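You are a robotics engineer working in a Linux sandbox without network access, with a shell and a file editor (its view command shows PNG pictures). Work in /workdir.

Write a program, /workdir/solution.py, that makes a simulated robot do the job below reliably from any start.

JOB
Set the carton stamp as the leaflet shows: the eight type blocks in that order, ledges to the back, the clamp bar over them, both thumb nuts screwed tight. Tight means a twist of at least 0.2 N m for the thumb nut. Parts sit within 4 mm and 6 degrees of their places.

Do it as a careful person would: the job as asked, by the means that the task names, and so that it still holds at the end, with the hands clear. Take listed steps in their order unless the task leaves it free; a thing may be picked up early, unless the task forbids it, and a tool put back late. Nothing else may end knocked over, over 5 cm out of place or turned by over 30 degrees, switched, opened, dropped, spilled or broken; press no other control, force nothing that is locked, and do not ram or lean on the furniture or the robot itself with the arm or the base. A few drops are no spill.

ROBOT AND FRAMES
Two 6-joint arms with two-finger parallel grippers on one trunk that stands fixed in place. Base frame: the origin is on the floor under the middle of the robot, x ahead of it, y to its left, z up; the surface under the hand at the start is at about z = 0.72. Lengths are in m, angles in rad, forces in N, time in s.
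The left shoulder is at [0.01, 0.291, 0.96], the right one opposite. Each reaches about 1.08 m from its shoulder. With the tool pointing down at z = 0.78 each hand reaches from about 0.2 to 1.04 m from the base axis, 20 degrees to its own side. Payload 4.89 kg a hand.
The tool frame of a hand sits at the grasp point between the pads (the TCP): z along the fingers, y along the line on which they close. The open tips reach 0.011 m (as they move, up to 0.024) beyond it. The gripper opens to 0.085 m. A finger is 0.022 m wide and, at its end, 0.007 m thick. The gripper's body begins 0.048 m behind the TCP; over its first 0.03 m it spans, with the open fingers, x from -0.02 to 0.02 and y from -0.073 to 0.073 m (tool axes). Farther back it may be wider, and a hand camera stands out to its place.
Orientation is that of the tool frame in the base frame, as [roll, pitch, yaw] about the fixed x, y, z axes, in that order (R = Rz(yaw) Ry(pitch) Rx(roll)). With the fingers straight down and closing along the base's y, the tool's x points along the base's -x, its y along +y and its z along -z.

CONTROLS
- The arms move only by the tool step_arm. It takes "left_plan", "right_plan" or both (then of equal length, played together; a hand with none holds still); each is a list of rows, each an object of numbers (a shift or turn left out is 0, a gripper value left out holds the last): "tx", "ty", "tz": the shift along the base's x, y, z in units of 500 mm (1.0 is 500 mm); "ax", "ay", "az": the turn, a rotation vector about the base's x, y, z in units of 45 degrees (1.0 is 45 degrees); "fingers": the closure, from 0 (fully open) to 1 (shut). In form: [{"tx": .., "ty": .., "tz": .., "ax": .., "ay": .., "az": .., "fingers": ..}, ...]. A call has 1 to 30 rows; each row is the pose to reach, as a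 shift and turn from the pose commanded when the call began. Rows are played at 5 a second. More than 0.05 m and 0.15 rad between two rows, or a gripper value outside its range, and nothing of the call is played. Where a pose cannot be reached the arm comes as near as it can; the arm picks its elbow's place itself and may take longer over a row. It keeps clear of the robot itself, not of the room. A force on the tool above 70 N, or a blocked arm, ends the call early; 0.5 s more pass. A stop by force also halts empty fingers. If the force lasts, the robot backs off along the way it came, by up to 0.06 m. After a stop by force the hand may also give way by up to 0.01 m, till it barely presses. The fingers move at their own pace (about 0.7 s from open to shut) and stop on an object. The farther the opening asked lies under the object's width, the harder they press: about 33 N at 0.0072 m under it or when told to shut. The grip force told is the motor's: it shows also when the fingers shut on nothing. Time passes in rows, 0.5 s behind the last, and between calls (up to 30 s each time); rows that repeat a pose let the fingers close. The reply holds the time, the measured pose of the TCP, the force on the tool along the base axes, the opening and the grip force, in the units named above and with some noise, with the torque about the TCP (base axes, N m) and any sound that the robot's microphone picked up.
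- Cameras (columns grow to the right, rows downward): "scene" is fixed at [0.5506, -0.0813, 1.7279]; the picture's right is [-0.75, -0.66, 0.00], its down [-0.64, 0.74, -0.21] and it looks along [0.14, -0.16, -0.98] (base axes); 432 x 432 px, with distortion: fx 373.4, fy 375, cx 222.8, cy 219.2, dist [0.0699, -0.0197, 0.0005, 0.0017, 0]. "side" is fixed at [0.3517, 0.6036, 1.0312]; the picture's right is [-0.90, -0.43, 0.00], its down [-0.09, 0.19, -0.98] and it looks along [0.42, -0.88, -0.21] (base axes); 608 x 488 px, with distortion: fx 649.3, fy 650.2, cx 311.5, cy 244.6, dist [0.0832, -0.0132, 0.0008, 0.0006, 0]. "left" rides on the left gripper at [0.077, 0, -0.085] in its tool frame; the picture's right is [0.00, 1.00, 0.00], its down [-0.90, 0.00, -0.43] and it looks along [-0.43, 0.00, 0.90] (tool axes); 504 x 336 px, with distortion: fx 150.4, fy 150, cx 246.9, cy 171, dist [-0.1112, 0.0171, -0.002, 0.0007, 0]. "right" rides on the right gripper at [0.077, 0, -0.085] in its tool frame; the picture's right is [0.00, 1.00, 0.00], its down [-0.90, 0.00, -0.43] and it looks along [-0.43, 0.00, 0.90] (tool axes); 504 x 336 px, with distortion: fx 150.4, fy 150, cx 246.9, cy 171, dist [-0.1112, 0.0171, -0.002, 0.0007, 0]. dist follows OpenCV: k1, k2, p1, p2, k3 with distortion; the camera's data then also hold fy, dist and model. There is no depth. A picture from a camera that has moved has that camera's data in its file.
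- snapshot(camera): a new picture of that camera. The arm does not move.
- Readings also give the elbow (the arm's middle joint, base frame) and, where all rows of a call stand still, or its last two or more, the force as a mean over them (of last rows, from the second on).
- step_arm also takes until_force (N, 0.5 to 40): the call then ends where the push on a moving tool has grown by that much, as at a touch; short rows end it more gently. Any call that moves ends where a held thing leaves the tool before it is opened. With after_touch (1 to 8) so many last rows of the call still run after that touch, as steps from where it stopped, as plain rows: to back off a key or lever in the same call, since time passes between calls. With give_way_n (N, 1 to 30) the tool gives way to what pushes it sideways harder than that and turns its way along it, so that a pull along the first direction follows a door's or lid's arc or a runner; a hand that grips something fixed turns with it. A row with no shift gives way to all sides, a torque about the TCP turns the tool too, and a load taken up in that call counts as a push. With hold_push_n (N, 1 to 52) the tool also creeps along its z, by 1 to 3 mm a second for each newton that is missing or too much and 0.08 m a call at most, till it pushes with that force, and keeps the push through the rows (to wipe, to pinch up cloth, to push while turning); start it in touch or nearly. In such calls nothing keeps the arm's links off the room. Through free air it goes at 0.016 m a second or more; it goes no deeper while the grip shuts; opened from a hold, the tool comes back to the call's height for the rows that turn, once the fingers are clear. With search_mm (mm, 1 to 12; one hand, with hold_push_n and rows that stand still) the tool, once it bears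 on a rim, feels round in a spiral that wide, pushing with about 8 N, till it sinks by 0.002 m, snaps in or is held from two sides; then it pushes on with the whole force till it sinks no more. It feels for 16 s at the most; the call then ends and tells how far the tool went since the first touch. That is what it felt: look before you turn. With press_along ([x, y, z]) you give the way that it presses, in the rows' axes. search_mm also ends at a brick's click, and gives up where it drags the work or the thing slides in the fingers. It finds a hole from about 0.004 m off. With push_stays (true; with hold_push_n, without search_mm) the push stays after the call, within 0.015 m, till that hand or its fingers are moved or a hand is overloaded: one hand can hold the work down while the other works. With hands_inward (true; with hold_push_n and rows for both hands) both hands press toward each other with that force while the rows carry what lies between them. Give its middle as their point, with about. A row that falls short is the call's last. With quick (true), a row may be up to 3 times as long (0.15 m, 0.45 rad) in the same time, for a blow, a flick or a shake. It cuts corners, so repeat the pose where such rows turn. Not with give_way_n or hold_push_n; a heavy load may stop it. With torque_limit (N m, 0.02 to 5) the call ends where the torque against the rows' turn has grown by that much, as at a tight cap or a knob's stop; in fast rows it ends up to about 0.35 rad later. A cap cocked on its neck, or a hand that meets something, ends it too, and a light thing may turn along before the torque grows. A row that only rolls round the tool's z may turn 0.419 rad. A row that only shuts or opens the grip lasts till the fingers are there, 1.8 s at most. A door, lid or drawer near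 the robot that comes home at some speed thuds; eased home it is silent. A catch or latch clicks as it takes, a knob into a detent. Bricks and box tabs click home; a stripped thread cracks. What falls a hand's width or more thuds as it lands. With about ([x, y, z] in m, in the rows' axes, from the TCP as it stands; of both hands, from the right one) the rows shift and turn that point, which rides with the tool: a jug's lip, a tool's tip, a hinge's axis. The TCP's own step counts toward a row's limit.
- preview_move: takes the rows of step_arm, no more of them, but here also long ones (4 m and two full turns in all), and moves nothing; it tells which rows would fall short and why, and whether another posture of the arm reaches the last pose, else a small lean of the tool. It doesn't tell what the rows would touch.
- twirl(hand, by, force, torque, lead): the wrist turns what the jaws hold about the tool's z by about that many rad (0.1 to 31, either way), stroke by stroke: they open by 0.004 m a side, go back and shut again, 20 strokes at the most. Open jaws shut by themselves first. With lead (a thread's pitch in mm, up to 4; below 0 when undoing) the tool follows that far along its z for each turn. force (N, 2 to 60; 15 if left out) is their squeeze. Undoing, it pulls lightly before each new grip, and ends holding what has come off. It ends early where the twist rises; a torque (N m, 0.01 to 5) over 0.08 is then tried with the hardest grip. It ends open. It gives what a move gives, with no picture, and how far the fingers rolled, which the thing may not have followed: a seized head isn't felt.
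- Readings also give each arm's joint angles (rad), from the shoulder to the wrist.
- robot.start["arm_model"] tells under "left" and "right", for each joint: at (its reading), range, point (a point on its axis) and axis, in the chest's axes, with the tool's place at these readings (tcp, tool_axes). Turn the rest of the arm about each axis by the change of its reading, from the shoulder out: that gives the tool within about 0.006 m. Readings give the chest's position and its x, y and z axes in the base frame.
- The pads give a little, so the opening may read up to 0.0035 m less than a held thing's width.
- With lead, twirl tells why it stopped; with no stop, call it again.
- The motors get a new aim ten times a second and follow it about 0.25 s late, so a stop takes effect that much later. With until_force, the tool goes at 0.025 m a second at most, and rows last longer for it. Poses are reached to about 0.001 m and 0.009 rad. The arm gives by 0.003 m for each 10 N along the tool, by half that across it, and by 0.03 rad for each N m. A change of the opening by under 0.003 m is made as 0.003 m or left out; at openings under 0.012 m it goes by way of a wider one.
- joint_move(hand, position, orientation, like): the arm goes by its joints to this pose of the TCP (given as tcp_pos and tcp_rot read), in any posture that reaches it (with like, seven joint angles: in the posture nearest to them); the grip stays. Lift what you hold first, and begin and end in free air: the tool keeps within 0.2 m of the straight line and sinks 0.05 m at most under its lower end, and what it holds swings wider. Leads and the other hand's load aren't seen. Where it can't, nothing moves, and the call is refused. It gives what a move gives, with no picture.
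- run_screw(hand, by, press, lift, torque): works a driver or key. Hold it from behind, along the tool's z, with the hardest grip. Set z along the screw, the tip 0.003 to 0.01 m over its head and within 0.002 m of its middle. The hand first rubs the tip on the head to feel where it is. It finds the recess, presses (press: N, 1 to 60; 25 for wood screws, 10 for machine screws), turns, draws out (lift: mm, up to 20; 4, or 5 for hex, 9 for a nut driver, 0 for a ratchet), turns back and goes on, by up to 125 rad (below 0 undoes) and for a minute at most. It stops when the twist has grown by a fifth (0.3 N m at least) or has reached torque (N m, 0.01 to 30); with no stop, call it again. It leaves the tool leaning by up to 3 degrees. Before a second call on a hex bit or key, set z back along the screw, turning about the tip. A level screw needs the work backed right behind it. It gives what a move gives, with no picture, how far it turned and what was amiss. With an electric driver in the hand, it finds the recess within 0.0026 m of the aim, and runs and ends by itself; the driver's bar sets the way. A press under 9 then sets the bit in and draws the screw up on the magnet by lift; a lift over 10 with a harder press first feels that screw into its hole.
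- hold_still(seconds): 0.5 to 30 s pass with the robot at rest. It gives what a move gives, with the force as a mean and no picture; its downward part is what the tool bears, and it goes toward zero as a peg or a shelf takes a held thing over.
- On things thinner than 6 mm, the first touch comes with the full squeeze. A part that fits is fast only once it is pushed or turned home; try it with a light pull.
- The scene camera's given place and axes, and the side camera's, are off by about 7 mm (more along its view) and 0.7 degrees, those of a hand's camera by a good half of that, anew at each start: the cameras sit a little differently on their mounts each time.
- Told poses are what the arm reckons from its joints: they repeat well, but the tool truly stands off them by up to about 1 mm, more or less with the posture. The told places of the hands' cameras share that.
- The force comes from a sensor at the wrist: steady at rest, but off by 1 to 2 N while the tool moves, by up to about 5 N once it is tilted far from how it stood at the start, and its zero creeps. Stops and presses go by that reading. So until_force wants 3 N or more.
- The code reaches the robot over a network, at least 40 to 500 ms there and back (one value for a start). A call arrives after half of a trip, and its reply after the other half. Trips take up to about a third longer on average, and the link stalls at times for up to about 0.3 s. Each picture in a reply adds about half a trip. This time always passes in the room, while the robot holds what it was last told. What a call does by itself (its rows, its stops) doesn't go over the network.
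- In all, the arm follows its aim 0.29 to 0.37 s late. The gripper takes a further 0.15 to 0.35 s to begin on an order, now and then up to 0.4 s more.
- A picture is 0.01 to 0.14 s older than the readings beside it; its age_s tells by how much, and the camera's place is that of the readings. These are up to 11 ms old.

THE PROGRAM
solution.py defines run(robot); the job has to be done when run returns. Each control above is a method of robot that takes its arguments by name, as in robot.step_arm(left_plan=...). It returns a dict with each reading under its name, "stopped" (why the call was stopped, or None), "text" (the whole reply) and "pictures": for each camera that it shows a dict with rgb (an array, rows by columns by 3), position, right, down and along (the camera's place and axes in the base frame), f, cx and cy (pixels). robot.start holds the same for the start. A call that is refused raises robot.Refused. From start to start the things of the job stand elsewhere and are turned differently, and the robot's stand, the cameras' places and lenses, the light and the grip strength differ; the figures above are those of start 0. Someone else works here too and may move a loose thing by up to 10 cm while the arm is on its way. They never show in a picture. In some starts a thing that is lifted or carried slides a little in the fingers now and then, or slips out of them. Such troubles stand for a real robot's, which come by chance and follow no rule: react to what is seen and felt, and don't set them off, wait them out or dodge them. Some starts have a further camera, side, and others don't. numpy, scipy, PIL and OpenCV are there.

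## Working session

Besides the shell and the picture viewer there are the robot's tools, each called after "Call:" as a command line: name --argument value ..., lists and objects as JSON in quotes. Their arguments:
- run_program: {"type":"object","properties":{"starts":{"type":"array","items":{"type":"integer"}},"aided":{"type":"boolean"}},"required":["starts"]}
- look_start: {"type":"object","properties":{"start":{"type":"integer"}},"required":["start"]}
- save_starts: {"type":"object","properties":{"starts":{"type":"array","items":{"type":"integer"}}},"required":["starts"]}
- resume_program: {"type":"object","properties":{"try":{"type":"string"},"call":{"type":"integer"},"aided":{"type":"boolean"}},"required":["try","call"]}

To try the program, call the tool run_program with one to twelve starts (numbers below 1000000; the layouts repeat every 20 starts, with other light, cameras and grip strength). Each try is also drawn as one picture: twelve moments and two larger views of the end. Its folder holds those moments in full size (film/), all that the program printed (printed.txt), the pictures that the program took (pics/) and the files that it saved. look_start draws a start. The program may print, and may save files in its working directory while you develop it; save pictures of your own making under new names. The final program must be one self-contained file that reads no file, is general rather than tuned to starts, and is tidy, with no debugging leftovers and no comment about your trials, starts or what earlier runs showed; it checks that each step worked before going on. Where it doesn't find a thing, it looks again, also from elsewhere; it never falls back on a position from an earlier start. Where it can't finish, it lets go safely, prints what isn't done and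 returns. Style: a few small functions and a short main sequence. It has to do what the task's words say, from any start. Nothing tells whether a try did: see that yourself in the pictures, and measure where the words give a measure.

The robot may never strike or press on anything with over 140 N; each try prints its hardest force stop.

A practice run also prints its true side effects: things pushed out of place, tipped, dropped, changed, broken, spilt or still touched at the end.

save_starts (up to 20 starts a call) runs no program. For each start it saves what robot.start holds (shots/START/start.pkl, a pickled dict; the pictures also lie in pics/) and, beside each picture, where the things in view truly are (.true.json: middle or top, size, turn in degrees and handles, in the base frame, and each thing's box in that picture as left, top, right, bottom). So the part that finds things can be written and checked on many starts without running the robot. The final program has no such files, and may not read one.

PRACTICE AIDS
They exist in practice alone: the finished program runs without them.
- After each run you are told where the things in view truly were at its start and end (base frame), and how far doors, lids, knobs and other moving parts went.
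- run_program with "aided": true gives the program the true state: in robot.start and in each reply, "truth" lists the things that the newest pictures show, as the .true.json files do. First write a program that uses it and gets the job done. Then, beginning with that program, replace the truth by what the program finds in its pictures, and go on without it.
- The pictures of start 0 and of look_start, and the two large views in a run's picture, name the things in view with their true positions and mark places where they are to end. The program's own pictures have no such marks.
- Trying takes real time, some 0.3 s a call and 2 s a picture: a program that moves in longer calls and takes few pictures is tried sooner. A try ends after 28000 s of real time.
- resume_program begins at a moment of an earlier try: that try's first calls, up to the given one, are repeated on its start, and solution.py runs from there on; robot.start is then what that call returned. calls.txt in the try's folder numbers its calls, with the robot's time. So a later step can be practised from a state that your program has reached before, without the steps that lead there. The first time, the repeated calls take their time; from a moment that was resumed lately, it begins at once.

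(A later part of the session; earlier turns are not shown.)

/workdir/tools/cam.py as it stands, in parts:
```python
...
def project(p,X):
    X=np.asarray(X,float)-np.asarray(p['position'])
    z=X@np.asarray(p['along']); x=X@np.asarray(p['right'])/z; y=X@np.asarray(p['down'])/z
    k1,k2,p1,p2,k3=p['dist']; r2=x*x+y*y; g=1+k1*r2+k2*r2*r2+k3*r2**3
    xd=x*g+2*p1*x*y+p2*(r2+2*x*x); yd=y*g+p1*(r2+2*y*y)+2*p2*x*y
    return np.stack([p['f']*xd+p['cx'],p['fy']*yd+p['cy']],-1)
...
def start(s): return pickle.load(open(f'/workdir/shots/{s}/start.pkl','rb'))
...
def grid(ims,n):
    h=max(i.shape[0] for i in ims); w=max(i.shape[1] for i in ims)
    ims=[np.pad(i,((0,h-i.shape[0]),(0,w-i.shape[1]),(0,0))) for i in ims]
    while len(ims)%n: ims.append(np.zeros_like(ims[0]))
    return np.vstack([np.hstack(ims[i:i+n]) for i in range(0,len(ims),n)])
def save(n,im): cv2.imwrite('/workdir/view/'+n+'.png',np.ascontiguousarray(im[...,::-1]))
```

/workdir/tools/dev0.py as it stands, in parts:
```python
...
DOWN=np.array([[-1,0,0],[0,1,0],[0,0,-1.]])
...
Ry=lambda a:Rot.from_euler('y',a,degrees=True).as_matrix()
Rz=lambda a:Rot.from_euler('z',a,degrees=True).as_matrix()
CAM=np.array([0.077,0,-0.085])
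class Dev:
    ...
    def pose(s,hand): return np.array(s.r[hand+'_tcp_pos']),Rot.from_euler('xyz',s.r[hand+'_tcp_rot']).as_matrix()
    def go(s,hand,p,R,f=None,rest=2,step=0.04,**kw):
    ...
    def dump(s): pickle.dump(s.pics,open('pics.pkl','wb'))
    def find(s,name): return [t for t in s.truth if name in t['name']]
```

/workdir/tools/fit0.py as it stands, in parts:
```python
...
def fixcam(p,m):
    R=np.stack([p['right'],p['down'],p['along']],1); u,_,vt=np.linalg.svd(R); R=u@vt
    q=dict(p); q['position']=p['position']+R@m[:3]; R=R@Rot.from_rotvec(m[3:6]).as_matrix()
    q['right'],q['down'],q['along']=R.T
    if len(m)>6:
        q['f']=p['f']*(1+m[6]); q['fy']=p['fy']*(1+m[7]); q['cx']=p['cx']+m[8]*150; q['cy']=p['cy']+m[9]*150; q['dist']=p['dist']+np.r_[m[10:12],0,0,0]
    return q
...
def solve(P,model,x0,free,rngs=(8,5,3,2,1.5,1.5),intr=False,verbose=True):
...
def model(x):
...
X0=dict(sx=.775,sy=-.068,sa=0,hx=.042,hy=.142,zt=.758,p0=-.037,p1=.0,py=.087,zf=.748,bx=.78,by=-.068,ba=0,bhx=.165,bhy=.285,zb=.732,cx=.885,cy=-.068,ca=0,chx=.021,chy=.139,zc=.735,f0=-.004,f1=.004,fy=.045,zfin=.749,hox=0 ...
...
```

```bash
cd /workdir
cat > tools/dev1.py <<'E'
def wrist(sg,p,R):
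    W=p-0.242*R[:,2]-[0.06,0.42*sg,0.96]; a=np.arctan2(W[1],W[0])+sg*np.arcsin(0.134/np.hypot(*W[:2]))
    n=np.array([-np.sin(a),np.cos(a),0]); e=np.cross(R[:,2],n); e/=np.linalg.norm(e)
    return np.linalg.norm(W-0.1*e+sg*0.134*n),np.arctan2(R[:,1]@e,-R[:,0]@e)
def ok(sg,c,R):
    d,q=wrist(sg,np.array(c)-R@CAM,R); return d<0.808 and abs(q)<2.9
E
cat tools/dev0.py tools/dev1.py - > solution.py <<'E'
def run(robot):
    D=Dev(robot)
    D.go('right',[0.45,-0.42,1.0],DOWN); D.view('left',[0.7,-0.03,1.05],DOWN,'first'); D.truth=D.pics[-1]['truth']
    S=np.array(D.find('stamp block')[0]['centre']) if D.find('stamp block') else np.array(D.find('work board')[0]['centre'])-[.005,0,0]; S[2]=0
    for hand,sg in(('left',1),('right',-1)):
        def view(c,R,tag):
            p0,R0=D.pose(hand); q0=wrist(sg,p0,R0)[1]; q1=wrist(sg,np.array(c)-R@CAM,R)[1]
            if abs(q0-q1)>2.6: D.go(hand,p0+[0,0,0.0],DOWN,rest=0)
            D.view(hand,c,R,tag)
        for yaw,dx,dy,z,tl in[(0,-0.06,0,1.0,0),(0,-0.05,0.05,0.89,0),(0,-0.10,0,0.89,-25),(-80,-0.01,0.10,0.89,0),(-80,-0.04,0.14,0.89,-25),(100,0,-0.03,0.89,0),(100,0,0.06,0.92,20)]:
            R=Rz(yaw*sg)@Ry(tl)@DOWN; c=S+[dx,dy*sg,z]
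            while not ok(sg,c,R): c=c+[-0.01,0.005*sg,0]
            view(c,R,'stamp')
        for i,x in enumerate((0.08,0,-0.1,-0.2)):
            for y in (0.05,0.17,0.29)[::(-1)**i]:
                c=S+[x,y*sg,0.90]
                for yaw in(0,50,100):
                    if ok(sg,c,Rz(yaw*sg)@DOWN): view(c,Rz(yaw*sg)@DOWN,'survey'); break
        for t in D.find('type block')+D.find('nut'):
            c=np.array(t['centre'])
            if (c[1]>S[1])!=(sg>0) or (t['tilt']==0 and 'letter i' not in t['name']): continue
            for yaw in(110,0,-110):
                R=Rz(yaw)@DOWN; cc=[*(c-Rz(yaw)[:,0]*0.07)[:2],0.88]
                if ok(sg,cc,R): view(cc,R,t['name'])
        D.go(hand,[0.7,0.1*sg,0.9],DOWN)
        if robot.start['left_tcp_pos'][0]==0.5536:
            log=[]
            for k in [1]*10+[-1]*10:
                r=robot.step_arm(**{hand+'_plan':[dict(az=k*0.002/(np.pi/4))]*2}); log.append(r[hand+'_joint angles'][6])
            print(log); log=[]
            for k in [1]*8+[-1]*8:
                r=robot.step_arm(**{hand+'_plan':[dict(tx=k*0.0003/0.5)]*2}); log.append((np.array(r[hand+'_tcp_pos'])*1e4-[7000,1000*sg,9000]).round().astype(int).tolist())
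            print(log); D.r=r
        D.go(hand,[0.45,0.42*sg,1.0],DOWN)
    D.dump()
E
```

```text
(no output)
```

Call:
run_program --starts '[0,2,3,5,7,9,10,11,14,15,17,18]' --aided true

```text
start 0: the program ran to its end; ended at 233 s after 170 calls; force stops 0; side effects: none; picture: runs/009_start0/film.png
truly, at the start (base frame, m): arrows type block middle [0.702, -0.394, 0.747], turned -41.0 degrees; letter l type block middle [0.659, -0.22, 0.747], turned 107.0 degrees; letter i type block middle [0.783, -0.283, 0.747], turned -89.0 degrees; letter g type block middle [0.625, 0.138, 0.747], turned 58.0 degrees; letter a type block middle [0.582, -0.155, 0.732], turned -178.0 degrees; letter r type block middle [0.853, -0.365, 0.747], turned 13.0 degrees; letter f type block middle [0.682, -0.081, 0.747], turned 140.0 degrees; wine glass type block middle [0.751, 0.109, 0.747], turned 39.0 degrees; clamp bar middle [0.885, -0.118, 0.74], turned -90.0 degrees; thumb nut middle [0.691, 0.026, 0.738], turned 49.0 degrees; thumb nut middle [0.784, -0.412, 0.726], turned -119.0 degrees; stamp block middle [0.775, -0.118, 0.754], turned -90.0 degrees
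truly, at the end (base frame, m): arrows type block middle [0.702, -0.394, 0.747], turned -41.0 degrees; letter l type block middle [0.659, -0.22, 0.747], turned 107.0 degrees; letter i type block middle [0.783, -0.283, 0.747], turned -89.0 degrees; letter g type block middle [0.625, 0.138, 0.747], turned 58.0 degrees; letter a type block middle [0.582, -0.155, 0.732], turned -178.0 degrees; letter r type block middle [0.853, -0.365, 0.747], turned 13.0 degrees; letter f type block middle [0.682, -0.081, 0.747], turned 140.0 degrees; wine glass type block middle [0.751, 0.109, 0.747], turned 39.0 degrees; clamp bar middle [0.885, -0.118, 0.74], turned -90.0 degrees; thumb nut middle [0.691, 0.026, 0.738], turned 49.0 degrees; thumb nut middle [0.784, -0.412, 0.726], turned -119.0 degrees
[0.269, 0.278, 0.278, 0.278, 0.278, 0.278, 0.286, 0.286, 0.286, 0.286, 0.286, 0.286, 0.286, 0.286, 0.286, 0.278, 0.278, 0.278, 0.278, 0.269]
[[1, 7, 4], [1, 7, 4], [7, -4, 2], [15, 4, 3], [15, 4, 3], [15, 4, 3], [15, 4, 3], [28, 4, 3], [28, 4, 4], [15, 3, 6], [15, 3, 5], [15, 3, 5], [15, 3, 5], [8, -1, 5], [4, 2, 3], [0, 6, 6]]
[0.279, 0.279, 0.271, 0.271, 0.271, 0.271, 0.262, 0.262, 0.262, 0.262, 0.262, 0.262, 0.262, 0.262, 0.271, 0.271, 0.271, 0.271, 0.279, 0.279]
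[[-2, 1, 6], [-2, 1, 6], [-2, 1, 6], [8, 4, 1], [8, 4, 1], [8, 4, 1], [18, 2, 2], [17, 2, 3], [18, 2, 3], [18, 2, 3], [17, 2, 3], [7, 2, 2], [7, 2, 2], [7, 2, 2], [-2, 1, 3], [-1, 1, 2]]

start 2: the program ran to its end; ended at 160 s after 102 calls; force stops 0; side effects: none; picture: runs/009_start2/film.png
truly, at the start (base frame, m): arrows type block middle [0.823, -0.364, 0.747], turned -159.0 degrees; letter l type block middle [0.697, 0.081, 0.747], turned 10.0 degrees; letter i type block middle [0.921, -0.373, 0.747], turned 157.0 degrees; letter g type block middle [0.729, 0.148, 0.747], turned -160.0 degrees; letter a type block middle [0.702, -0.13, 0.747], turned 7.0 degrees; letter r type block middle [0.675, -0.381, 0.747], turned 20.0 degrees; letter f type block middle [0.74, 0.0, 0.747], turned -143.0 degrees; wine glass type block middle [0.634, -0.181, 0.733], turned 123.0 degrees; clamp bar middle [0.944, -0.192, 0.74], turned 79.0 degrees; thumb nut middle [0.848, 0.175, 0.733], turned -177.0 degrees; thumb nut middle [0.828, -0.292, 0.738], turned -19.0 degrees
truly, at the end (base frame, m): arrows type block middle [0.745, -0.353, 0.747], turned -152.0 degrees; letter l type block middle [0.697, 0.081, 0.747], turned 10.0 degrees; letter i type block middle [0.921, -0.373, 0.747], turned 157.0 degrees; letter g type block middle [0.729, 0.148, 0.747], turned -160.0 degrees; letter a type block middle [0.702, -0.13, 0.747], turned 7.0 degrees; letter r type block middle [0.675, -0.381, 0.747], turned 20.0 degrees; letter f type block middle [0.74, 0.0, 0.747], turned -143.0 degrees; wine glass type block middle [0.634, -0.181, 0.733], turned 123.0 degrees; clamp bar middle [0.944, -0.192, 0.74], turned 78.0 degrees; thumb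 nut middle [0.848, 0.175, 0.733], turned -177.0 degrees; thumb nut middle [0.828, -0.292, 0.738], turned -19.0 degrees

start 3: the program ran to its end; ended at 150 s after 98 calls; force stops 0; side effects: none; picture: runs/009_start3/film.png
truly, at the start (base frame, m): arrows type block middle [0.748, -0.239, 0.747], turned -87.0 degrees; letter l type block middle [0.734, 0.162, 0.747], turned 103.0 degrees; letter i type block middle [0.622, -0.122, 0.747], turned 114.0 degrees; letter g type block middle [0.577, 0.196, 0.735], turned -121.0 degrees; letter a type block middle [0.74, -0.296, 0.747], turned 80.0 degrees; letter r type block middle [0.661, -0.275, 0.747], turned 25.0 degrees; letter f type block middle [0.682, 0.155, 0.747], turned 10.0 degrees; wine glass type block middle [0.702, -0.025, 0.747], turned 167.0 degrees; clamp bar middle [0.895, -0.072, 0.74], turned 83.0 degrees; thumb nut middle [0.762, 0.214, 0.738], turned -22.0 degrees; thumb nut middle [0.613, -0.033, 0.732], turned -82.0 degrees; stamp block middle [0.775, -0.018, 0.754], turned -90.0 degrees; type work board middle [0.78, -0.018, 0.731], turned -90.0 degrees; rubber ball middle [0.88, 0.202, 0.754], turned -90.0 degrees
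truly, at the end (base frame, m): arrows type block middle [0.748, -0.239, 0.747], turned -87.0 degrees; letter l type block middle [0.734, 0.162, 0.747], turned 103.0 degrees; letter i type block middle [0.622, -0.122, 0.747], turned 114.0 degrees; letter g type block middle [0.577, 0.196, 0.735], turned -121.0 degrees; letter a type block middle [0.74, -0.296, 0.747], turned 80.0 degrees; letter r type block middle [0.661, -0.275, 0.747], turned 25.0 degrees; letter f type block middle [0.682, 0.155, 0.747], turned 10.0 degrees; wine glass type block middle [0.702, -0.025, 0.747], turned 167.0 degrees; clamp bar middle [0.895, -0.072, 0.74], turned 83.0 degrees; thumb nut middle [0.762, 0.214, 0.738], turned -22.0 degrees; thumb nut middle [0.613, -0.033, 0.732], turned -82.0 degrees

start 5: the program ran to its end; ended at 173 s after 93 calls; force stops 0; side effects: none; picture: runs/009_start5/film.png
truly, at the start (base frame, m): arrows type block middle [0.86, -0.347, 0.747], turned -108.0 degrees; letter l type block middle [0.706, -0.183, 0.742], turned -112.0 degrees; letter i type block middle [0.744, 0.049, 0.747], turned 97.0 degrees; letter g type block middle [0.766, 0.174, 0.747], turned -55.0 degrees; letter a type block middle [0.756, 0.112, 0.747], turned -160.0 degrees; letter r type block middle [0.728, -0.097, 0.747], turned 9.0 degrees; letter f type block middle [0.827, 0.21, 0.747], turned 45.0 degrees; wine glass type block middle [0.876, -0.287, 0.747], turned 148.0 degrees; clamp bar middle [0.985, -0.068, 0.74], turned -90.0 degrees; thumb nut middle [0.918, 0.192, 0.738], turned 112.0 degrees; thumb nut middle [0.965, -0.321, 0.738], turned -30.0 degrees; rubber ball middle [0.98, 0.152, 0.754], turned -90.0 degrees; stamp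 block middle [0.875, -0.068, 0.754], turned -90.0 degrees
truly, at the end (base frame, m): arrows type block middle [0.86, -0.347, 0.747], turned -108.0 degrees; letter l type block middle [0.706, -0.183, 0.742], turned -112.0 degrees; letter i type block middle [0.744, 0.049, 0.747], turned 97.0 degrees; letter g type block middle [0.766, 0.174, 0.747], turned -55.0 degrees; letter a type block middle [0.756, 0.112, 0.747], turned -160.0 degrees; letter r type block middle [0.728, -0.097, 0.747], turned 9.0 degrees; letter f type block middle [0.827, 0.21, 0.747], turned 45.0 degrees; wine glass type block middle [0.876, -0.287, 0.747], turned 148.0 degrees; clamp bar middle [0.985, -0.068, 0.74], turned -90.0 degrees; thumb nut middle [0.918, 0.192, 0.738], turned 112.0 degrees; thumb nut middle [0.998, -0.276, 0.738], turned -29.0 degrees; lid left corner tab middle [0.425, 0.647, 0.644], turned to -0.1 degrees (shut 85.0, open 0.0); lid left corner tab middle [0.427, 0.647, 0.638], turned to -0.0 degrees (shut 85.0, open 0.0); lid left corner tab middle [0.4, 0.644, 0.621], turned to 0.1 degrees (shut 85.0, open 0.0)
truly, parts that move: lid left corner tab turns from 85 (shut) to 0 (open) degrees: -0.1 at the start, -0.1 to -0.1 on the way, -0.1 at the end; lid left corner tab turns from 85 (shut) to 0 (open) degrees: -0 at the start, -0 to -0 on the way, -0 at the end; lid left corner tab turns from 85 (shut) to 0 (open) degrees: 0.1 at the start, 0.1 to 0.1 on the way, 0.1 at the end

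start 7: the program ran to its end; ended at 178 s after 105 calls; force stops 0; side effects: none; picture: runs/009_start7/film.png
truly, at the start (base frame, m): arrows type block middle [0.651, -0.122, 0.74], turned 92.0 degrees; letter l type block middle [0.876, 0.22, 0.747], turned 152.0 degrees; letter i type block middle [0.873, -0.287, 0.747], turned 6.0 degrees; letter g type block middle [0.761, 0.182, 0.747], turned 118.0 degrees; letter a type block middle [0.751, 0.026, 0.747], turned -32.0 degrees; letter r type block middle [0.705, -0.287, 0.747], turned -90.0 degrees; letter f type block middle [0.758, -0.197, 0.747], turned 131.0 degrees; wine glass type block middle [0.656, -0.063, 0.742], turned 80.0 degrees; clamp bar middle [0.931, 0.02, 0.74], turned 94.0 degrees; thumb nut middle [0.718, 0.124, 0.738], turned 115.0 degrees; thumb nut middle [0.752, -0.043, 0.738], turned 42.0 degrees; stamp block middle [0.824, -0.02, 0.754], turned -90.0 degrees; type work board middle [0.829, -0.02, 0.731], turned -90.0 degrees; rubber ball middle [0.93, 0.2, 0.754], turned -90.0 degrees
truly, at the end (base frame, m): arrows type block middle [0.651, -0.122, 0.74], turned 92.0 degrees; letter l type block middle [0.876, 0.22, 0.747], turned 152.0 degrees; letter i type block middle [0.873, -0.287, 0.747], turned 6.0 degrees; letter g type block middle [0.761, 0.182, 0.747], turned 118.0 degrees; letter a type block middle [0.718, -0.026, 0.747], turned -31.0 degrees; letter r type block middle [0.705, -0.287, 0.747], turned -90.0 degrees; letter f type block middle [0.758, -0.197, 0.747], turned 131.0 degrees; wine glass type block middle [0.656, -0.063, 0.742], turned 80.0 degrees; clamp bar middle [0.931, 0.02, 0.74], turned 94.0 degrees; thumb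 nut middle [0.718, 0.124, 0.738], turned 115.0 degrees; thumb nut middle [0.752, -0.043, 0.738], turned 42.0 degrees

start 9: the program ran to its end; ended at 181 s after 105 calls; force stops 0; side effects: none; picture: runs/009_start9/film.png
truly, at the start (base frame, m): arrows type block middle [0.648, -0.096, 0.747], turned -166.0 degrees; letter l type block middle [0.696, -0.085, 0.747], turned 90.0 degrees; letter i type block middle [0.729, -0.243, 0.747], turned 117.0 degrees; letter g type block middle [0.699, 0.214, 0.747], turned -54.0 degrees; letter a type block middle [0.705, -0.329, 0.732], turned 152.0 degrees; letter r type block middle [0.602, -0.331, 0.738], turned -40.0 degrees; letter f type block middle [0.668, 0.028, 0.747], turned -130.0 degrees; wine glass type block middle [0.684, -0.029, 0.747], turned 87.0 degrees; clamp bar middle [0.884, -0.018, 0.74], turned -90.0 degrees; thumb nut middle [0.759, 0.245, 0.738], turned -179.0 degrees; thumb nut middle [0.85, -0.252, 0.738], turned -115.0 degrees; stamp block middle [0.774, -0.018, 0.754], turned -90.0 degrees; type work board middle [0.779, -0.018, 0.731], turned -90.0 degrees; rubber ball middle [0.879, 0.202, 0.754], turned -90.0 degrees
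truly, at the end (base frame, m): arrows type block middle [0.648, -0.096, 0.747], turned -166.0 degrees; letter l type block middle [0.696, -0.085, 0.747], turned 90.0 degrees; letter i type block middle [0.729, -0.243, 0.747], turned 117.0 degrees; letter g type block middle [0.699, 0.214, 0.747], turned -54.0 degrees; letter a type block middle [0.705, -0.329, 0.732], turned 152.0 degrees; letter r type block middle [0.602, -0.331, 0.738], turned -40.0 degrees; letter f type block middle [0.668, 0.028, 0.747], turned -130.0 degrees; wine glass type block middle [0.684, -0.029, 0.747], turned 87.0 degrees; clamp bar middle [0.884, -0.018, 0.74], turned -90.0 degrees; thumb nut middle [0.759, 0.245, 0.738], turned -179.0 degrees; thumb nut middle [0.85, -0.252, 0.738], turned -115.0 degrees

start 10: the program ran to its end; ended at 194 s after 118 calls; force stops 0; side effects: none; picture: runs/009_start10/film.png
truly, at the start (base frame, m): arrows type block middle [0.617, -0.433, 0.738], turned 13.0 degrees; letter l type block middle [0.693, 0.088, 0.747], turned 139.0 degrees; letter i type block middle [0.626, -0.251, 0.747], turned -11.0 degrees; letter g type block middle [0.629, 0.122, 0.747], turned -32.0 degrees; letter a type block middle [0.557, -0.17, 0.735], turned 180.0 degrees; letter r type block middle [0.806, -0.372, 0.747], turned -69.0 degrees; letter f type block middle [0.605, -0.037, 0.747], turned -52.0 degrees; wine glass type block middle [0.54, -0.281, 0.738], turned -102.0 degrees; clamp bar middle [0.835, -0.118, 0.74], turned -90.0 degrees; thumb nut middle [0.752, 0.173, 0.729], turned 175.0 degrees; thumb nut middle [0.696, -0.409, 0.729], turned -89.0 degrees; stamp block middle [0.725, -0.118, 0.754], turned -90.0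 degrees; type work board middle [0.73, -0.118, 0.731], turned -90.0 degrees; rubber ball middle [0.83, 0.102, 0.754], turned -90.0 degrees
truly, at the end (base frame, m): arrows type block middle [0.617, -0.433, 0.738], turned 13.0 degrees; letter l type block middle [0.693, 0.088, 0.747], turned 139.0 degrees; letter i type block middle [0.626, -0.251, 0.747], turned -11.0 degrees; letter g type block middle [0.629, 0.122, 0.747], turned -32.0 degrees; letter a type block middle [0.557, -0.17, 0.735], turned 180.0 degrees; letter r type block middle [0.806, -0.372, 0.747], turned -69.0 degrees; letter f type block middle [0.605, -0.037, 0.747], turned -52.0 degrees; wine glass type block middle [0.54, -0.281, 0.738], turned -102.0 degrees; clamp bar middle [0.835, -0.118, 0.74], turned -90.0 degrees; thumb nut middle [0.752, 0.173, 0.729], turned 175.0 degrees; thumb nut middle [0.696, -0.409, 0.729], turned -89.0 degrees

start 11: the program ran to its end; ended at 212 s after 111 calls; force stops 0; side effects: none; picture: runs/009_start11/film.png
truly, at the start (base frame, m): arrows type block middle [0.532, -0.216, 0.734], turned -125.0 degrees; letter l type block middle [0.63, -0.222, 0.747], turned -73.0 degrees; letter i type block middle [0.61, -0.377, 0.747], turned -81.0 degrees; letter g type block middle [0.632, 0.137, 0.747], turned -13.0 degrees; letter a type block middle [0.62, -0.022, 0.747], turned -89.0 degrees; letter r type block middle [0.591, -0.32, 0.747], turned -91.0 degrees; letter f type block middle [0.639, 0.047, 0.747], turned -1.0 degrees; wine glass type block middle [0.668, -0.371, 0.747], turned -7.0 degrees; clamp bar middle [0.832, -0.228, 0.74], turned 81.0 degrees; thumb nut middle [0.694, 0.173, 0.729], turned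 137.0 degrees; thumb nut middle [0.772, -0.408, 0.733], turned 0.0 degrees; stamp block middle [0.725, -0.118, 0.754], turned -90.0 degrees; rubber ball middle [0.83, 0.102, 0.754], turned -90.0 degrees; type work board middle [0.73, -0.118, 0.731], turned -90.0 degrees
truly, at the end (base frame, m): arrows type block middle [0.532, -0.216, 0.734], turned -125.0 degrees; letter l type block middle [0.63, -0.222, 0.747], turned -73.0 degrees; letter i type block middle [0.61, -0.377, 0.747], turned -82.0 degrees; letter g type block middle [0.632, 0.137, 0.747], turned -14.0 degrees; letter a type block middle [0.62, -0.022, 0.747], turned -89.0 degrees; letter r type block middle [0.591, -0.32, 0.747], turned -91.0 degrees; letter f type block middle [0.639, 0.047, 0.747], turned -1.0 degrees; wine glass type block middle [0.668, -0.371, 0.747], turned -7.0 degrees; clamp bar middle [0.804, -0.241, 0.74], turned 81.0 degrees; thumb nut middle [0.694, 0.173, 0.729], turned 137.0 degrees; thumb nut middle [0.772, -0.408, 0.733], turned 0.0 degrees

start 14: the program ran to its end; ended at 185 s after 111 calls; force stops 0; side effects: none; picture: runs/009_start14/film.png
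truly, at the start (base frame, m): arrows type block middle [0.741, -0.131, 0.747], turned -89.0 degrees; letter l type block middle [0.636, -0.066, 0.729], turned -66.0 degrees; letter i type block middle [0.714, -0.312, 0.742], turned 157.0 degrees; letter g type block middle [0.634, 0.221, 0.735], turned -128.0 degrees; letter a type block middle [0.63, -0.224, 0.732], turned 55.0 degrees; letter r type block middle [0.73, 0.177, 0.747], turned 104.0 degrees; letter f type block middle [0.737, 0.044, 0.747], turned -59.0 degrees; wine glass type block middle [0.727, -0.013, 0.747], turned 47.0 degrees; clamp bar middle [0.906, -0.149, 0.74], turned -91.0 degrees; thumb nut middle [0.88, 0.293, 0.726], turned -41.0 degrees; thumb nut middle [0.789, -0.314, 0.726], turned 175.0 degrees; stamp block middle [0.824, -0.02, 0.754], turned -90.0 degrees; type work board middle [0.829, -0.02, 0.731], turned -90.0 degrees
truly, at the end (base frame, m): arrows type block middle [0.741, -0.131, 0.747], turned -89.0 degrees; letter l type block middle [0.636, -0.066, 0.729], turned -66.0 degrees; letter i type block middle [0.714, -0.312, 0.742], turned 157.0 degrees; letter g type block middle [0.634, 0.221, 0.735], turned -128.0 degrees; letter a type block middle [0.63, -0.224, 0.732], turned 55.0 degrees; letter r type block middle [0.73, 0.177, 0.747], turned 104.0 degrees; letter f type block middle [0.737, 0.044, 0.747], turned -59.0 degrees; wine glass type block middle [0.727, -0.013, 0.747], turned 47.0 degrees; clamp bar middle [0.906, -0.149, 0.74], turned -91.0 degrees; thumb nut middle [0.88, 0.293, 0.726], turned -41.0 degrees; thumb nut middle [0.789, -0.314, 0.726], turned 175.0 degrees

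start 15: the program ran to its end; ended at 193 s after 118 calls; force stops 0; side effects: none; picture: runs/009_start15/film.png
truly, at the start (base frame, m): arrows type block middle [0.622, -0.214, 0.747], turned 79.0 degrees; letter l type block middle [0.586, -0.122, 0.729], turned -175.0 degrees; letter i type block middle [0.834, -0.336, 0.747], turned -72.0 degrees; letter g type block middle [0.588, 0.19, 0.731], turned 163.0 degrees; letter a type block middle [0.698, -0.019, 0.747], turned 109.0 degrees; letter r type block middle [0.701, -0.363, 0.741], turned -169.0 degrees; letter f type block middle [0.704, 0.067, 0.747], turned -23.0 degrees; wine glass type block middle [0.66, -0.134, 0.747], turned 38.0 degrees; clamp bar middle [0.888, -0.11, 0.74], turned 86.0 degrees; thumb nut middle [0.747, 0.211, 0.738], turned -130.0 degrees; thumb nut middle [0.761, -0.358, 0.73], turned 17.0 degrees; rubber ball middle [0.88, 0.152, 0.754], turned -90.0 degrees; stamp block middle [0.775, -0.068, 0.754], turned -90.0 degrees; type work board middle [0.78, -0.068, 0.731], turned -90.0 degrees
truly, at the end (base frame, m): arrows type block middle [0.622, -0.214, 0.747], turned 79.0 degrees; letter l type block middle [0.586, -0.122, 0.729], turned -175.0 degrees; letter i type block middle [0.834, -0.336, 0.747], turned -72.0 degrees; letter g type block middle [0.588, 0.19, 0.731], turned 163.0 degrees; letter a type block middle [0.698, -0.019, 0.747], turned 109.0 degrees; letter r type block middle [0.701, -0.363, 0.741], turned -169.0 degrees; letter f type block middle [0.704, 0.067, 0.747], turned -23.0 degrees; wine glass type block middle [0.66, -0.134, 0.747], turned 38.0 degrees; clamp bar middle [0.888, -0.11, 0.74], turned 86.0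 degrees; thumb nut middle [0.747, 0.211, 0.738], turned -130.0 degrees; thumb nut middle [0.761, -0.358, 0.73], turned 17.0 degrees

start 17: the program ran to its end; ended at 202 s after 114 calls; force stops 0; side effects: none; picture: runs/009_start17/film.png
truly, at the start (base frame, m): arrows type block middle [0.776, -0.038, 0.747], turned 65.0 degrees; letter l type block middle [0.683, -0.246, 0.729], turned -33.0 degrees; letter i type block middle [0.919, -0.362, 0.735], turned 102.0 degrees; letter g type block middle [0.792, 0.232, 0.735], turned 176.0 degrees; letter a type block middle [0.83, -0.265, 0.747], turned -37.0 degrees; letter r type block middle [0.786, -0.363, 0.741], turned 159.0 degrees; letter f type block middle [0.706, -0.109, 0.741], turned -136.0 degrees; wine glass type block middle [0.766, -0.098, 0.747], turned -90.0 degrees; clamp bar middle [0.985, -0.068, 0.74], turned -90.0 degrees; thumb nut middle [0.893, 0.222, 0.73], turned 89.0 degrees; thumb nut middle [0.707, -0.2, 0.726], turned 161.0 degrees; rubber ball middle [0.98, 0.152, 0.754], turned -90.0 degrees; stamp block middle [0.875, -0.068, 0.754], turned -90.0 degrees
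truly, at the end (base frame, m): arrows type block middle [0.776, -0.038, 0.747], turned 65.0 degrees; letter l type block middle [0.683, -0.246, 0.729], turned -33.0 degrees; letter i type block middle [0.919, -0.362, 0.735], turned 102.0 degrees; letter g type block middle [0.792, 0.232, 0.735], turned 176.0 degrees; letter a type block middle [0.83, -0.265, 0.747], turned -37.0 degrees; letter r type block middle [0.786, -0.363, 0.741], turned 159.0 degrees; letter f type block middle [0.706, -0.109, 0.741], turned -136.0 degrees; wine glass type block middle [0.766, -0.098, 0.747], turned -90.0 degrees; clamp bar middle [0.985, -0.068, 0.74], turned -90.0 degrees; thumb nut middle [0.893, 0.222, 0.73], turned 89.0 degrees; thumb nut middle [0.707, -0.2, 0.726], turned 161.0 degrees

start 18: the program ran to its end; ended at 221 s after 111 calls; force stops 0; side effects: none; picture: runs/009_start18/film.png
truly, at the start (base frame, m): arrows type block middle [0.868, -0.298, 0.747], turned 171.0 degrees; letter l type block middle [0.715, 0.07, 0.747], turned -90.0 degrees; letter i type block middle [0.654, -0.23, 0.741], turned -57.0 degrees; letter g type block middle [0.634, 0.193, 0.731], turned -113.0 degrees; letter a type block middle [0.732, -0.031, 0.747], turned -115.0 degrees; letter r type block middle [0.716, -0.142, 0.747], turned -55.0 degrees; letter f type block middle [0.655, -0.135, 0.742], turned -110.0 degrees; wine glass type block middle [0.723, -0.083, 0.747], turned 9.0 degrees; clamp bar middle [0.946, -0.15, 0.74], turned 79.0 degrees; thumb nut middle [0.809, 0.252, 0.738], turned -82.0 degrees; thumb nut middle [0.661, -0.287, 0.732], turned 121.0 degrees; stamp block middle [0.824, -0.02, 0.754], turned -90.0 degrees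; type work board middle [0.829, -0.02, 0.731], turned -90.0 degrees
truly, at the end (base frame, m): arrows type block middle [0.868, -0.298, 0.747], turned 171.0 degrees; letter l type block middle [0.715, 0.07, 0.747], turned -90.0 degrees; letter i type block middle [0.654, -0.23, 0.741], turned -57.0 degrees; letter g type block middle [0.634, 0.193, 0.731], turned -113.0 degrees; letter a type block middle [0.732, -0.031, 0.747], turned -115.0 degrees; letter r type block middle [0.716, -0.142, 0.747], turned -55.0 degrees; letter f type block middle [0.655, -0.135, 0.742], turned -110.0 degrees; wine glass type block middle [0.723, -0.083, 0.747], turned 9.0 degrees; clamp bar middle [0.946, -0.15, 0.74], turned 79.0 degrees; thumb nut middle [0.809, 0.252, 0.738], turned -82.0 degrees; thumb nut middle [0.661, -0.287, 0.732], turned 121.0 degrees
```

```bash
cd /workdir; ls runs; cat runs/*_start0/printed.txt
```

```text
002_start1
003_start1
004_start1
005_start1
006_start1
007_start1
008_start1
009_start0
009_start10
009_start11
009_start14
009_start15
009_start17
009_start18
009_start2
009_start3
009_start5
009_start7
009_start9
[0.269, 0.278, 0.278, 0.278, 0.278, 0.278, 0.286, 0.286, 0.286, 0.286, 0.286, 0.286, 0.286, 0.286, 0.286, 0.278, 0.278, 0.278, 0.278, 0.269]
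[[1, 7, 4], [1, 7, 4], [7, -4, 2], [15, 4, 3], [15, 4, 3], [15, 4, 3], [15, 4, 3], [28, 4, 3], [28, 4, 4], [15, 3, 6], [15, 3, 5], [15, 3, 5], [15, 3, 5], [8, -1, 5], [4, 2, 3], [0, 6, 6]]
[0.279, 0.279, 0.271, 0.271, 0.271, 0.271, 0.262, 0.262, 0.262, 0.262, 0.262, 0.262, 0.262, 0.262, 0.271, 0.271, 0.271, 0.271, 0.279, 0.279]
[[-2, 1, 6], [-2, 1, 6], [-2, 1, 6], [8, 4, 1], [8, 4, 1], [8, 4, 1], [18, 2, 2], [17, 2, 3], [18, 2, 3], [18, 2, 3], [17, 2, 3], [7, 2, 2], [7, 2, 2], [7, 2, 2], [-2, 1, 3], [-1, 1, 2]]
```

```bash
cd /workdir
cat > tools/cal9.py <<'E'
import sys; sys.path.insert(0,'tools')
from fit0 import *
G=dict(X0,zt=.759,p0=-.0367,p1=.0004,py=.0872,zf=.752,bhx=.16,bhy=.28)
def model2(x):
    x=dict(x); x['zt']=x['zb']+.027
    X,T,g,vis=model(x); return X,T,g,lambda c,r:vis(c,r)&np.isin(g,['top','board'])
for s in [0,2,3,5,7,9,10,11,14,15,17,18]:
    P=pickle.load(open(f'runs/009_start{s}/pics.pkl','rb'))
    S=[t for p in P for t in p['truth'] if t['name']=='stamp block'][0]['centre']
    out=[]
    for c in('left','right'):
        Q=[p for p in P if p['cam']==c and p['tag']=='stamp']
        x=solve(Q,model2,dict(G,sx=S[0],sy=S[1],bx=S[0]+.005,by=S[1]),['sx','sy','sa','bx','by','ba','zb']+[c+str(i) for i in range(6)],rngs=(10,8,5,3,2,1.5),verbose=False)
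        m=np.array([x[c+str(i)] for i in range(6)])
        print(s,c,(np.array([x['sx']-S[0],x['sy']-S[1],x['zb']-.732,x['sa']])*1e3).round(1),(m*1e3).round(1))
        for p in P:
            if p['cam']==c: q=fixcam(p,m); q.pop('img',0); q['S']=np.array([x['sx'],x['sy'],x['zb']]); q['off']=q['S']-[S[0],S[1],.732]; q['mount']=m; out.append(q)
    pickle.dump(out,open(f'runs/009_start{s}/cal.pkl','wb'))
E
python tools/cal9.py | awk 'NR%3==0'
cat > /tmp/a.py <<'E'
import sys; sys.path.insert(0,'tools')
from cam import *
cols=dict(board=(255,220,0),top=(0,200,0),side=(0,120,255),nut=(255,0,255),table=(150,150,150),stamp=(255,60,60))
rng=np.random.default_rng(0); ims=[]; ex=[]
for s in [0,2,3,5,7,9,10,11,14,15,17,18]:
    P=pickle.load(open(f'runs/009_start{s}/cal.pkl','rb')); D={k:[] for k in cols}
    for p in P:
        if p['tag']!='survey' or p['cam']!='right': continue
        L=np.log(cv2.GaussianBlur(p['rgb'].astype(np.float32),(0,0),0.8)+2); c=p['position']
        def add(k,X):
            X=X[np.linalg.norm((X-c)[:,:2],axis=1)<0.13]; u=project(p,X).round().astype(int); u=u[(u[:,0]>0)&(u[:,0]<503)&(u[:,1]>0)&(u[:,1]<190)]; D[k].append(L[u[:,1],u[:,0]])
        th=[t for t in p['truth'] if 'type block' in t['name'] or 'nut' in t['name']]
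        for t in th:
            if t['tilt']: continue
            a=np.radians(t['yaw']); R=np.array([[np.cos(a),np.sin(a),0],[-np.sin(a),np.cos(a),0],[0,0,1]]); o=np.array(t['centre'])+p['off']; U=rng.uniform(-1,1,(40,3))
            if 'nut' in t['name']: a=U[:,0]*np.pi; add('nut',o+np.stack([.008*np.cos(a),.008*np.sin(a),.006+0*a],1)); continue
            w=t['size'][0]/2; v=R@(c-o); v/=np.linalg.norm(v)
            if abs(v[0])>.35: add('side',o+(U*[0,.01,.007]+[w*np.sign(v[0]),-.004,-.001])@R)
            if v[1]<-.35: add('side',o+(U*[w-.004,0,.007]+[0,-.018,-.001])@R)
            if v[1]>0.05: add('top',o+(U*[w-.004,.001,0]+[0,.014,-.007])@R)
        X=c*[1,1,0]+rng.uniform(-.1,.1,(500,3))*[1,1,0]+[0,0,.732]; r=X-p['S']
        free=np.ones(len(X),bool)
        for t in th:
            o=np.array(t['centre'])-c; d=(X-c)/np.linalg.norm(X-c,axis=1)[:,None]; free&=np.linalg.norm(np.cross(d,o),axis=1)>.028
        add('board',X[free&(r[:,0]>-.15)&(r[:,0]<.04)&(abs(r[:,1])<.27)&((r[:,0]<-.07)|(abs(r[:,1])>.18))]); add('table',X[free&((r[:,0]<-.17)|(abs(r[:,1])>.3))][:100]); add('stamp',X[(abs(r[:,0])<.035)&(abs(r[:,1])<.1)]+[0,0,.027])
    im=np.zeros((250,400,3),np.uint8); im[0]=im[:,0]=255; im[225,::5]=im[::5,50]=200
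    for k in cols:
        L=np.vstack(D[k]); x=np.clip(((L[:,0]-L[:,2])*150+50),0,399).astype(int); y=np.clip(225-(L[:,0]-L[:,1])*300,0,249).astype(int); im[y,x]=cols[k]
    ims.append(im)
save('a',grid(ims,4))
E
python /tmp/a.py
```

```text
2 left [-0.5  0.4  0.4 -0.5] [-1.8 -4.2  0.9  5.4  2.9 -4.3]
3 right [ 0.7 -0.3 -0.1 -1.7] [-2.6  2.2 -6.1  6.5  2.1  5. ]
7 left [ 2.5  0.4  0.  -0. ] [ 3.4  3.3  2.3  2.5  4.9 -0.3]
9 right [ 1.9 -2.2  1.1 -2. ] [ 4.3  5.4  1.6  3.5 -2.8  5.6]
11 left [ 1.1  1.2 -0.1  1.2] [-0.1  2.1 -9.8 -3.2  6.3 -3.1]
14 right [ 1.3  1.   1.9 -0.7] [-0.7 -1.2  1.   3.5 -1.2  4.1]
17 left [-2.5 -0.  -1.7 -2.4] [ 0.8 -3.2 -3.1  2.1 -3.5 -0.3]
18 right [ 0.7 -1.3 -1.2 -5.3] [-1.5  0.5  0.2 -1.7 -6.8 -5.8]Traceback (most recent call last):
  File "/tmp/a.py", line 28, in <module>
    L=np.vstack(D[k]); x=np.clip(((L[:,0]-L[:,2])*150+50),0,399).astype(int); y=np.clip(225-(L[:,0]-L[:,1])*300,0,249).astype(int); im[y,x]=cols[k]
    return _nx.concatenate(arrs, 0, dtype=dtype, casting=casting)
           ~~~~~~~~~~~~~~~^^^^^^^^^^^^^^^^^^^^^^^^^^^^^^^^^^^^^^^
ValueError: need at least one array to concatenate
```

View /workdir/view/a.png

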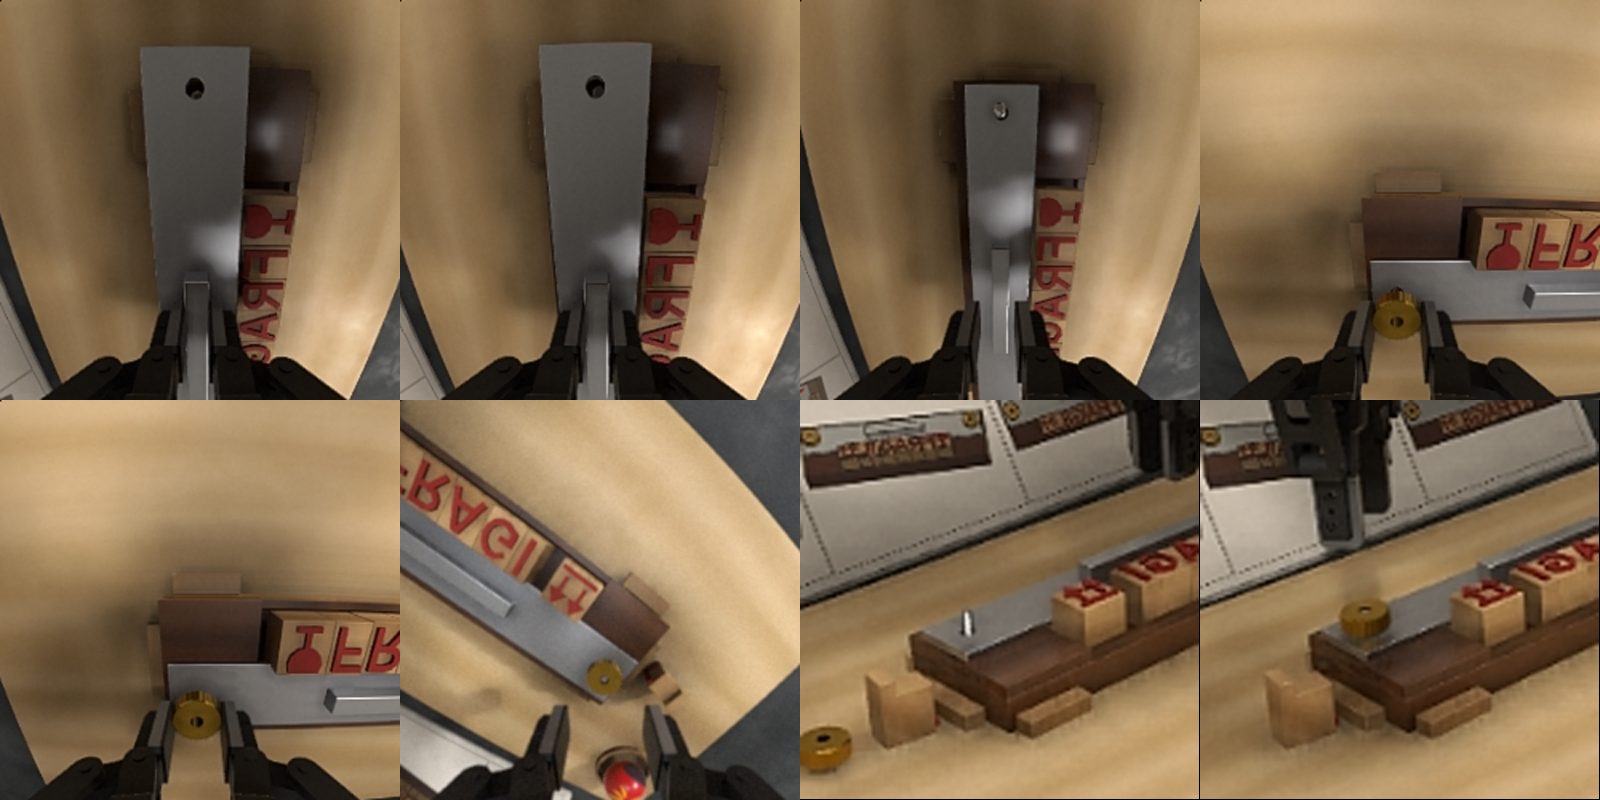

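```bash
cd /workdir; rm view/a.png; sed -i 's/D={k:\[\] for k in cols}/D={k:[np.zeros((0,3))] for k in cols}/' /tmp/a.py; python /tmp/a.py
```

```text
(no output)
```

View /workdir/view/a.png

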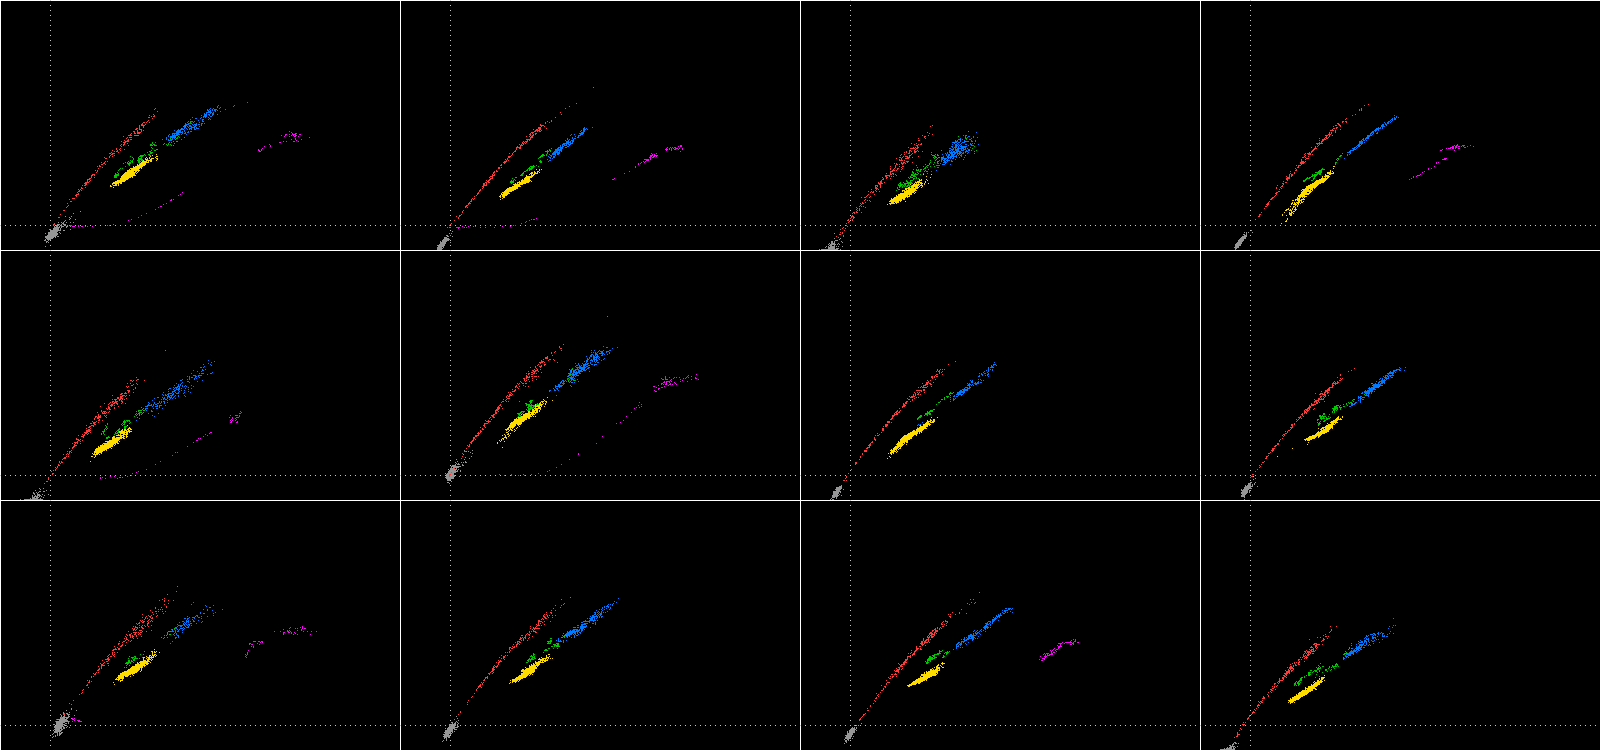

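```bash
cd /workdir; python - <<'E'
s=open('/tmp/a.py').read()
i=s.index("    im=np.zeros((250")
s=s[:i]+'''    lin=lambda L:np.exp(2.2*L)
    W=lin(np.median(np.vstack(D['table']),0))*[1.12,1,0.9]; W/=W[1]
    def hs(c): c=c/W; return (c[...,1]-c[...,2])/np.maximum(c[...,0]-c[...,2],1e-3),1-c[...,2]/c[...,0]
    hb=np.median(hs(lin(np.vstack(D['board'])))[0])
    print(s,W.round(2),round(hb,2),' '.join(k+str((np.percentile(hs(lin(np.vstack(D[k])))[0],[3,97])/hb).round(2))+str(np.percentile(hs(lin(np.vstack(D[k])))[1],3).round(2)) for k in('board','top','side','stamp','nut') if len(np.vstack(D[k]))),np.percentile(hs(lin(np.vstack(D['table'])))[1],99).round(2))
    if s in(3,9,14):
        p=[p for p in P if p['tag']=='survey' and p['cam']=='right'][-5]
        h,t=hs(lin(np.log(cv2.GaussianBlur(p['rgb'].astype(np.float32),(0,0),0.8)+2)))
        m=cv2.applyColorMap(np.clip(h/hb*190,0,255).astype(np.uint8),cv2.COLORMAP_TURBO)[...,::-1]*np.clip(t/.5,0,1)[...,None]
        ims.append(np.vstack([p['rgb'][:260],m[:260].astype(np.uint8)]))
save('a',grid(ims,3))
'''
open('/tmp/b.py','w').write(s)
E
rm view/a.png; python /tmp/b.py
```

```text
0 [1.05 1.   0.82] 0.55 board[0.92 1.06]0.52 top[0.74 0.9 ]0.51 side[0.69 0.81]0.78 stamp[-1.96405146e+07  5.40000000e-01]-0.11 nut[0.95 3.15]0.09 0.06
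2 [0.98 1.   0.87] 0.55 board[0.95 1.05]0.48 top[0.75 0.88]0.54 side[0.72 0.85]0.74 stamp[-1.72949486e+07  5.00000000e-01]-0.11 nut[-6.2733337e+05  1.8300000e+00]-0.0 -0.14
3 [0.91 1.   1.  ] 0.54 board[0.92 1.06]0.52 top[0.69 0.92]0.56 side[0.69 0.85]0.75 stamp[-5.15909223e+06  5.60000000e-01]-0.01 -0.05
5 [0.99 1.   0.9 ] 0.55 board[0.95 1.35]0.4 top[0.78 0.88]0.51 side[0.68 0.81]0.74 stamp[-0.08  0.49]0.13 nut[0.97 1.21]0.9 -0.15
7 [0.9  1.   0.95] 0.53 board[0.93 1.07]0.51 top[0.71 0.9 ]0.56 side[0.65 0.84]0.77 stamp[-0.59  0.55]0.09 nut[1.02 1.65]0.55 -0.05
9 [1.14 1.   0.9 ] 0.56 board[0.92 1.18]0.45 top[0.73 0.93]0.54 side[0.66 0.83]0.73 stamp[-3.30916546e+07  5.40000000e-01]-0.21 nut[0.94 2.22]0.56 0.01
10 [0.98 1.   0.96] 0.55 board[0.93 1.12]0.46 top[0.73 0.84]0.63 side[0.66 0.81]0.77 stamp[-1.05  0.52]0.06 -0.16
11 [1.03 1.   0.85] 0.57 board[0.92 1.04]0.48 top[0.73 0.85]0.56 side[0.69 0.83]0.74 stamp[-1.01200366e+07  5.20000000e-01]-0.06 -0.17
14 [1.12 1.   0.78] 0.57 board[0.93 1.06]0.48 top[0.74 0.88]0.53 side[0.69 0.84]0.76 stamp[-0.43  0.55]0.08 nut[-54583906.93  13048564.34]-0.27 -0.08
15 [1.07 1.   0.87] 0.55 board[0.91 1.04]0.53 top[0.74 0.84]0.61 side[0.67 0.81]0.75 stamp[-1.    0.53]0.07 -0.1
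17 [1.05 1.   0.84] 0.55 board[0.94 1.03]0.5 top[0.75 0.85]0.6 side[0.67 0.81]0.74 stamp[-1.40985654e+06  5.20000000e-01]-0.0 nut[0.98 1.12]0.93 -0.13
18 [0.9  1.   1.04] 0.52 board[0.93 1.04]0.53 top[0.73 0.87]0.56 side[0.71 0.81]0.79 stamp[-1.18304486e+07  5.30000000e-01]-0.01 -0.08
```

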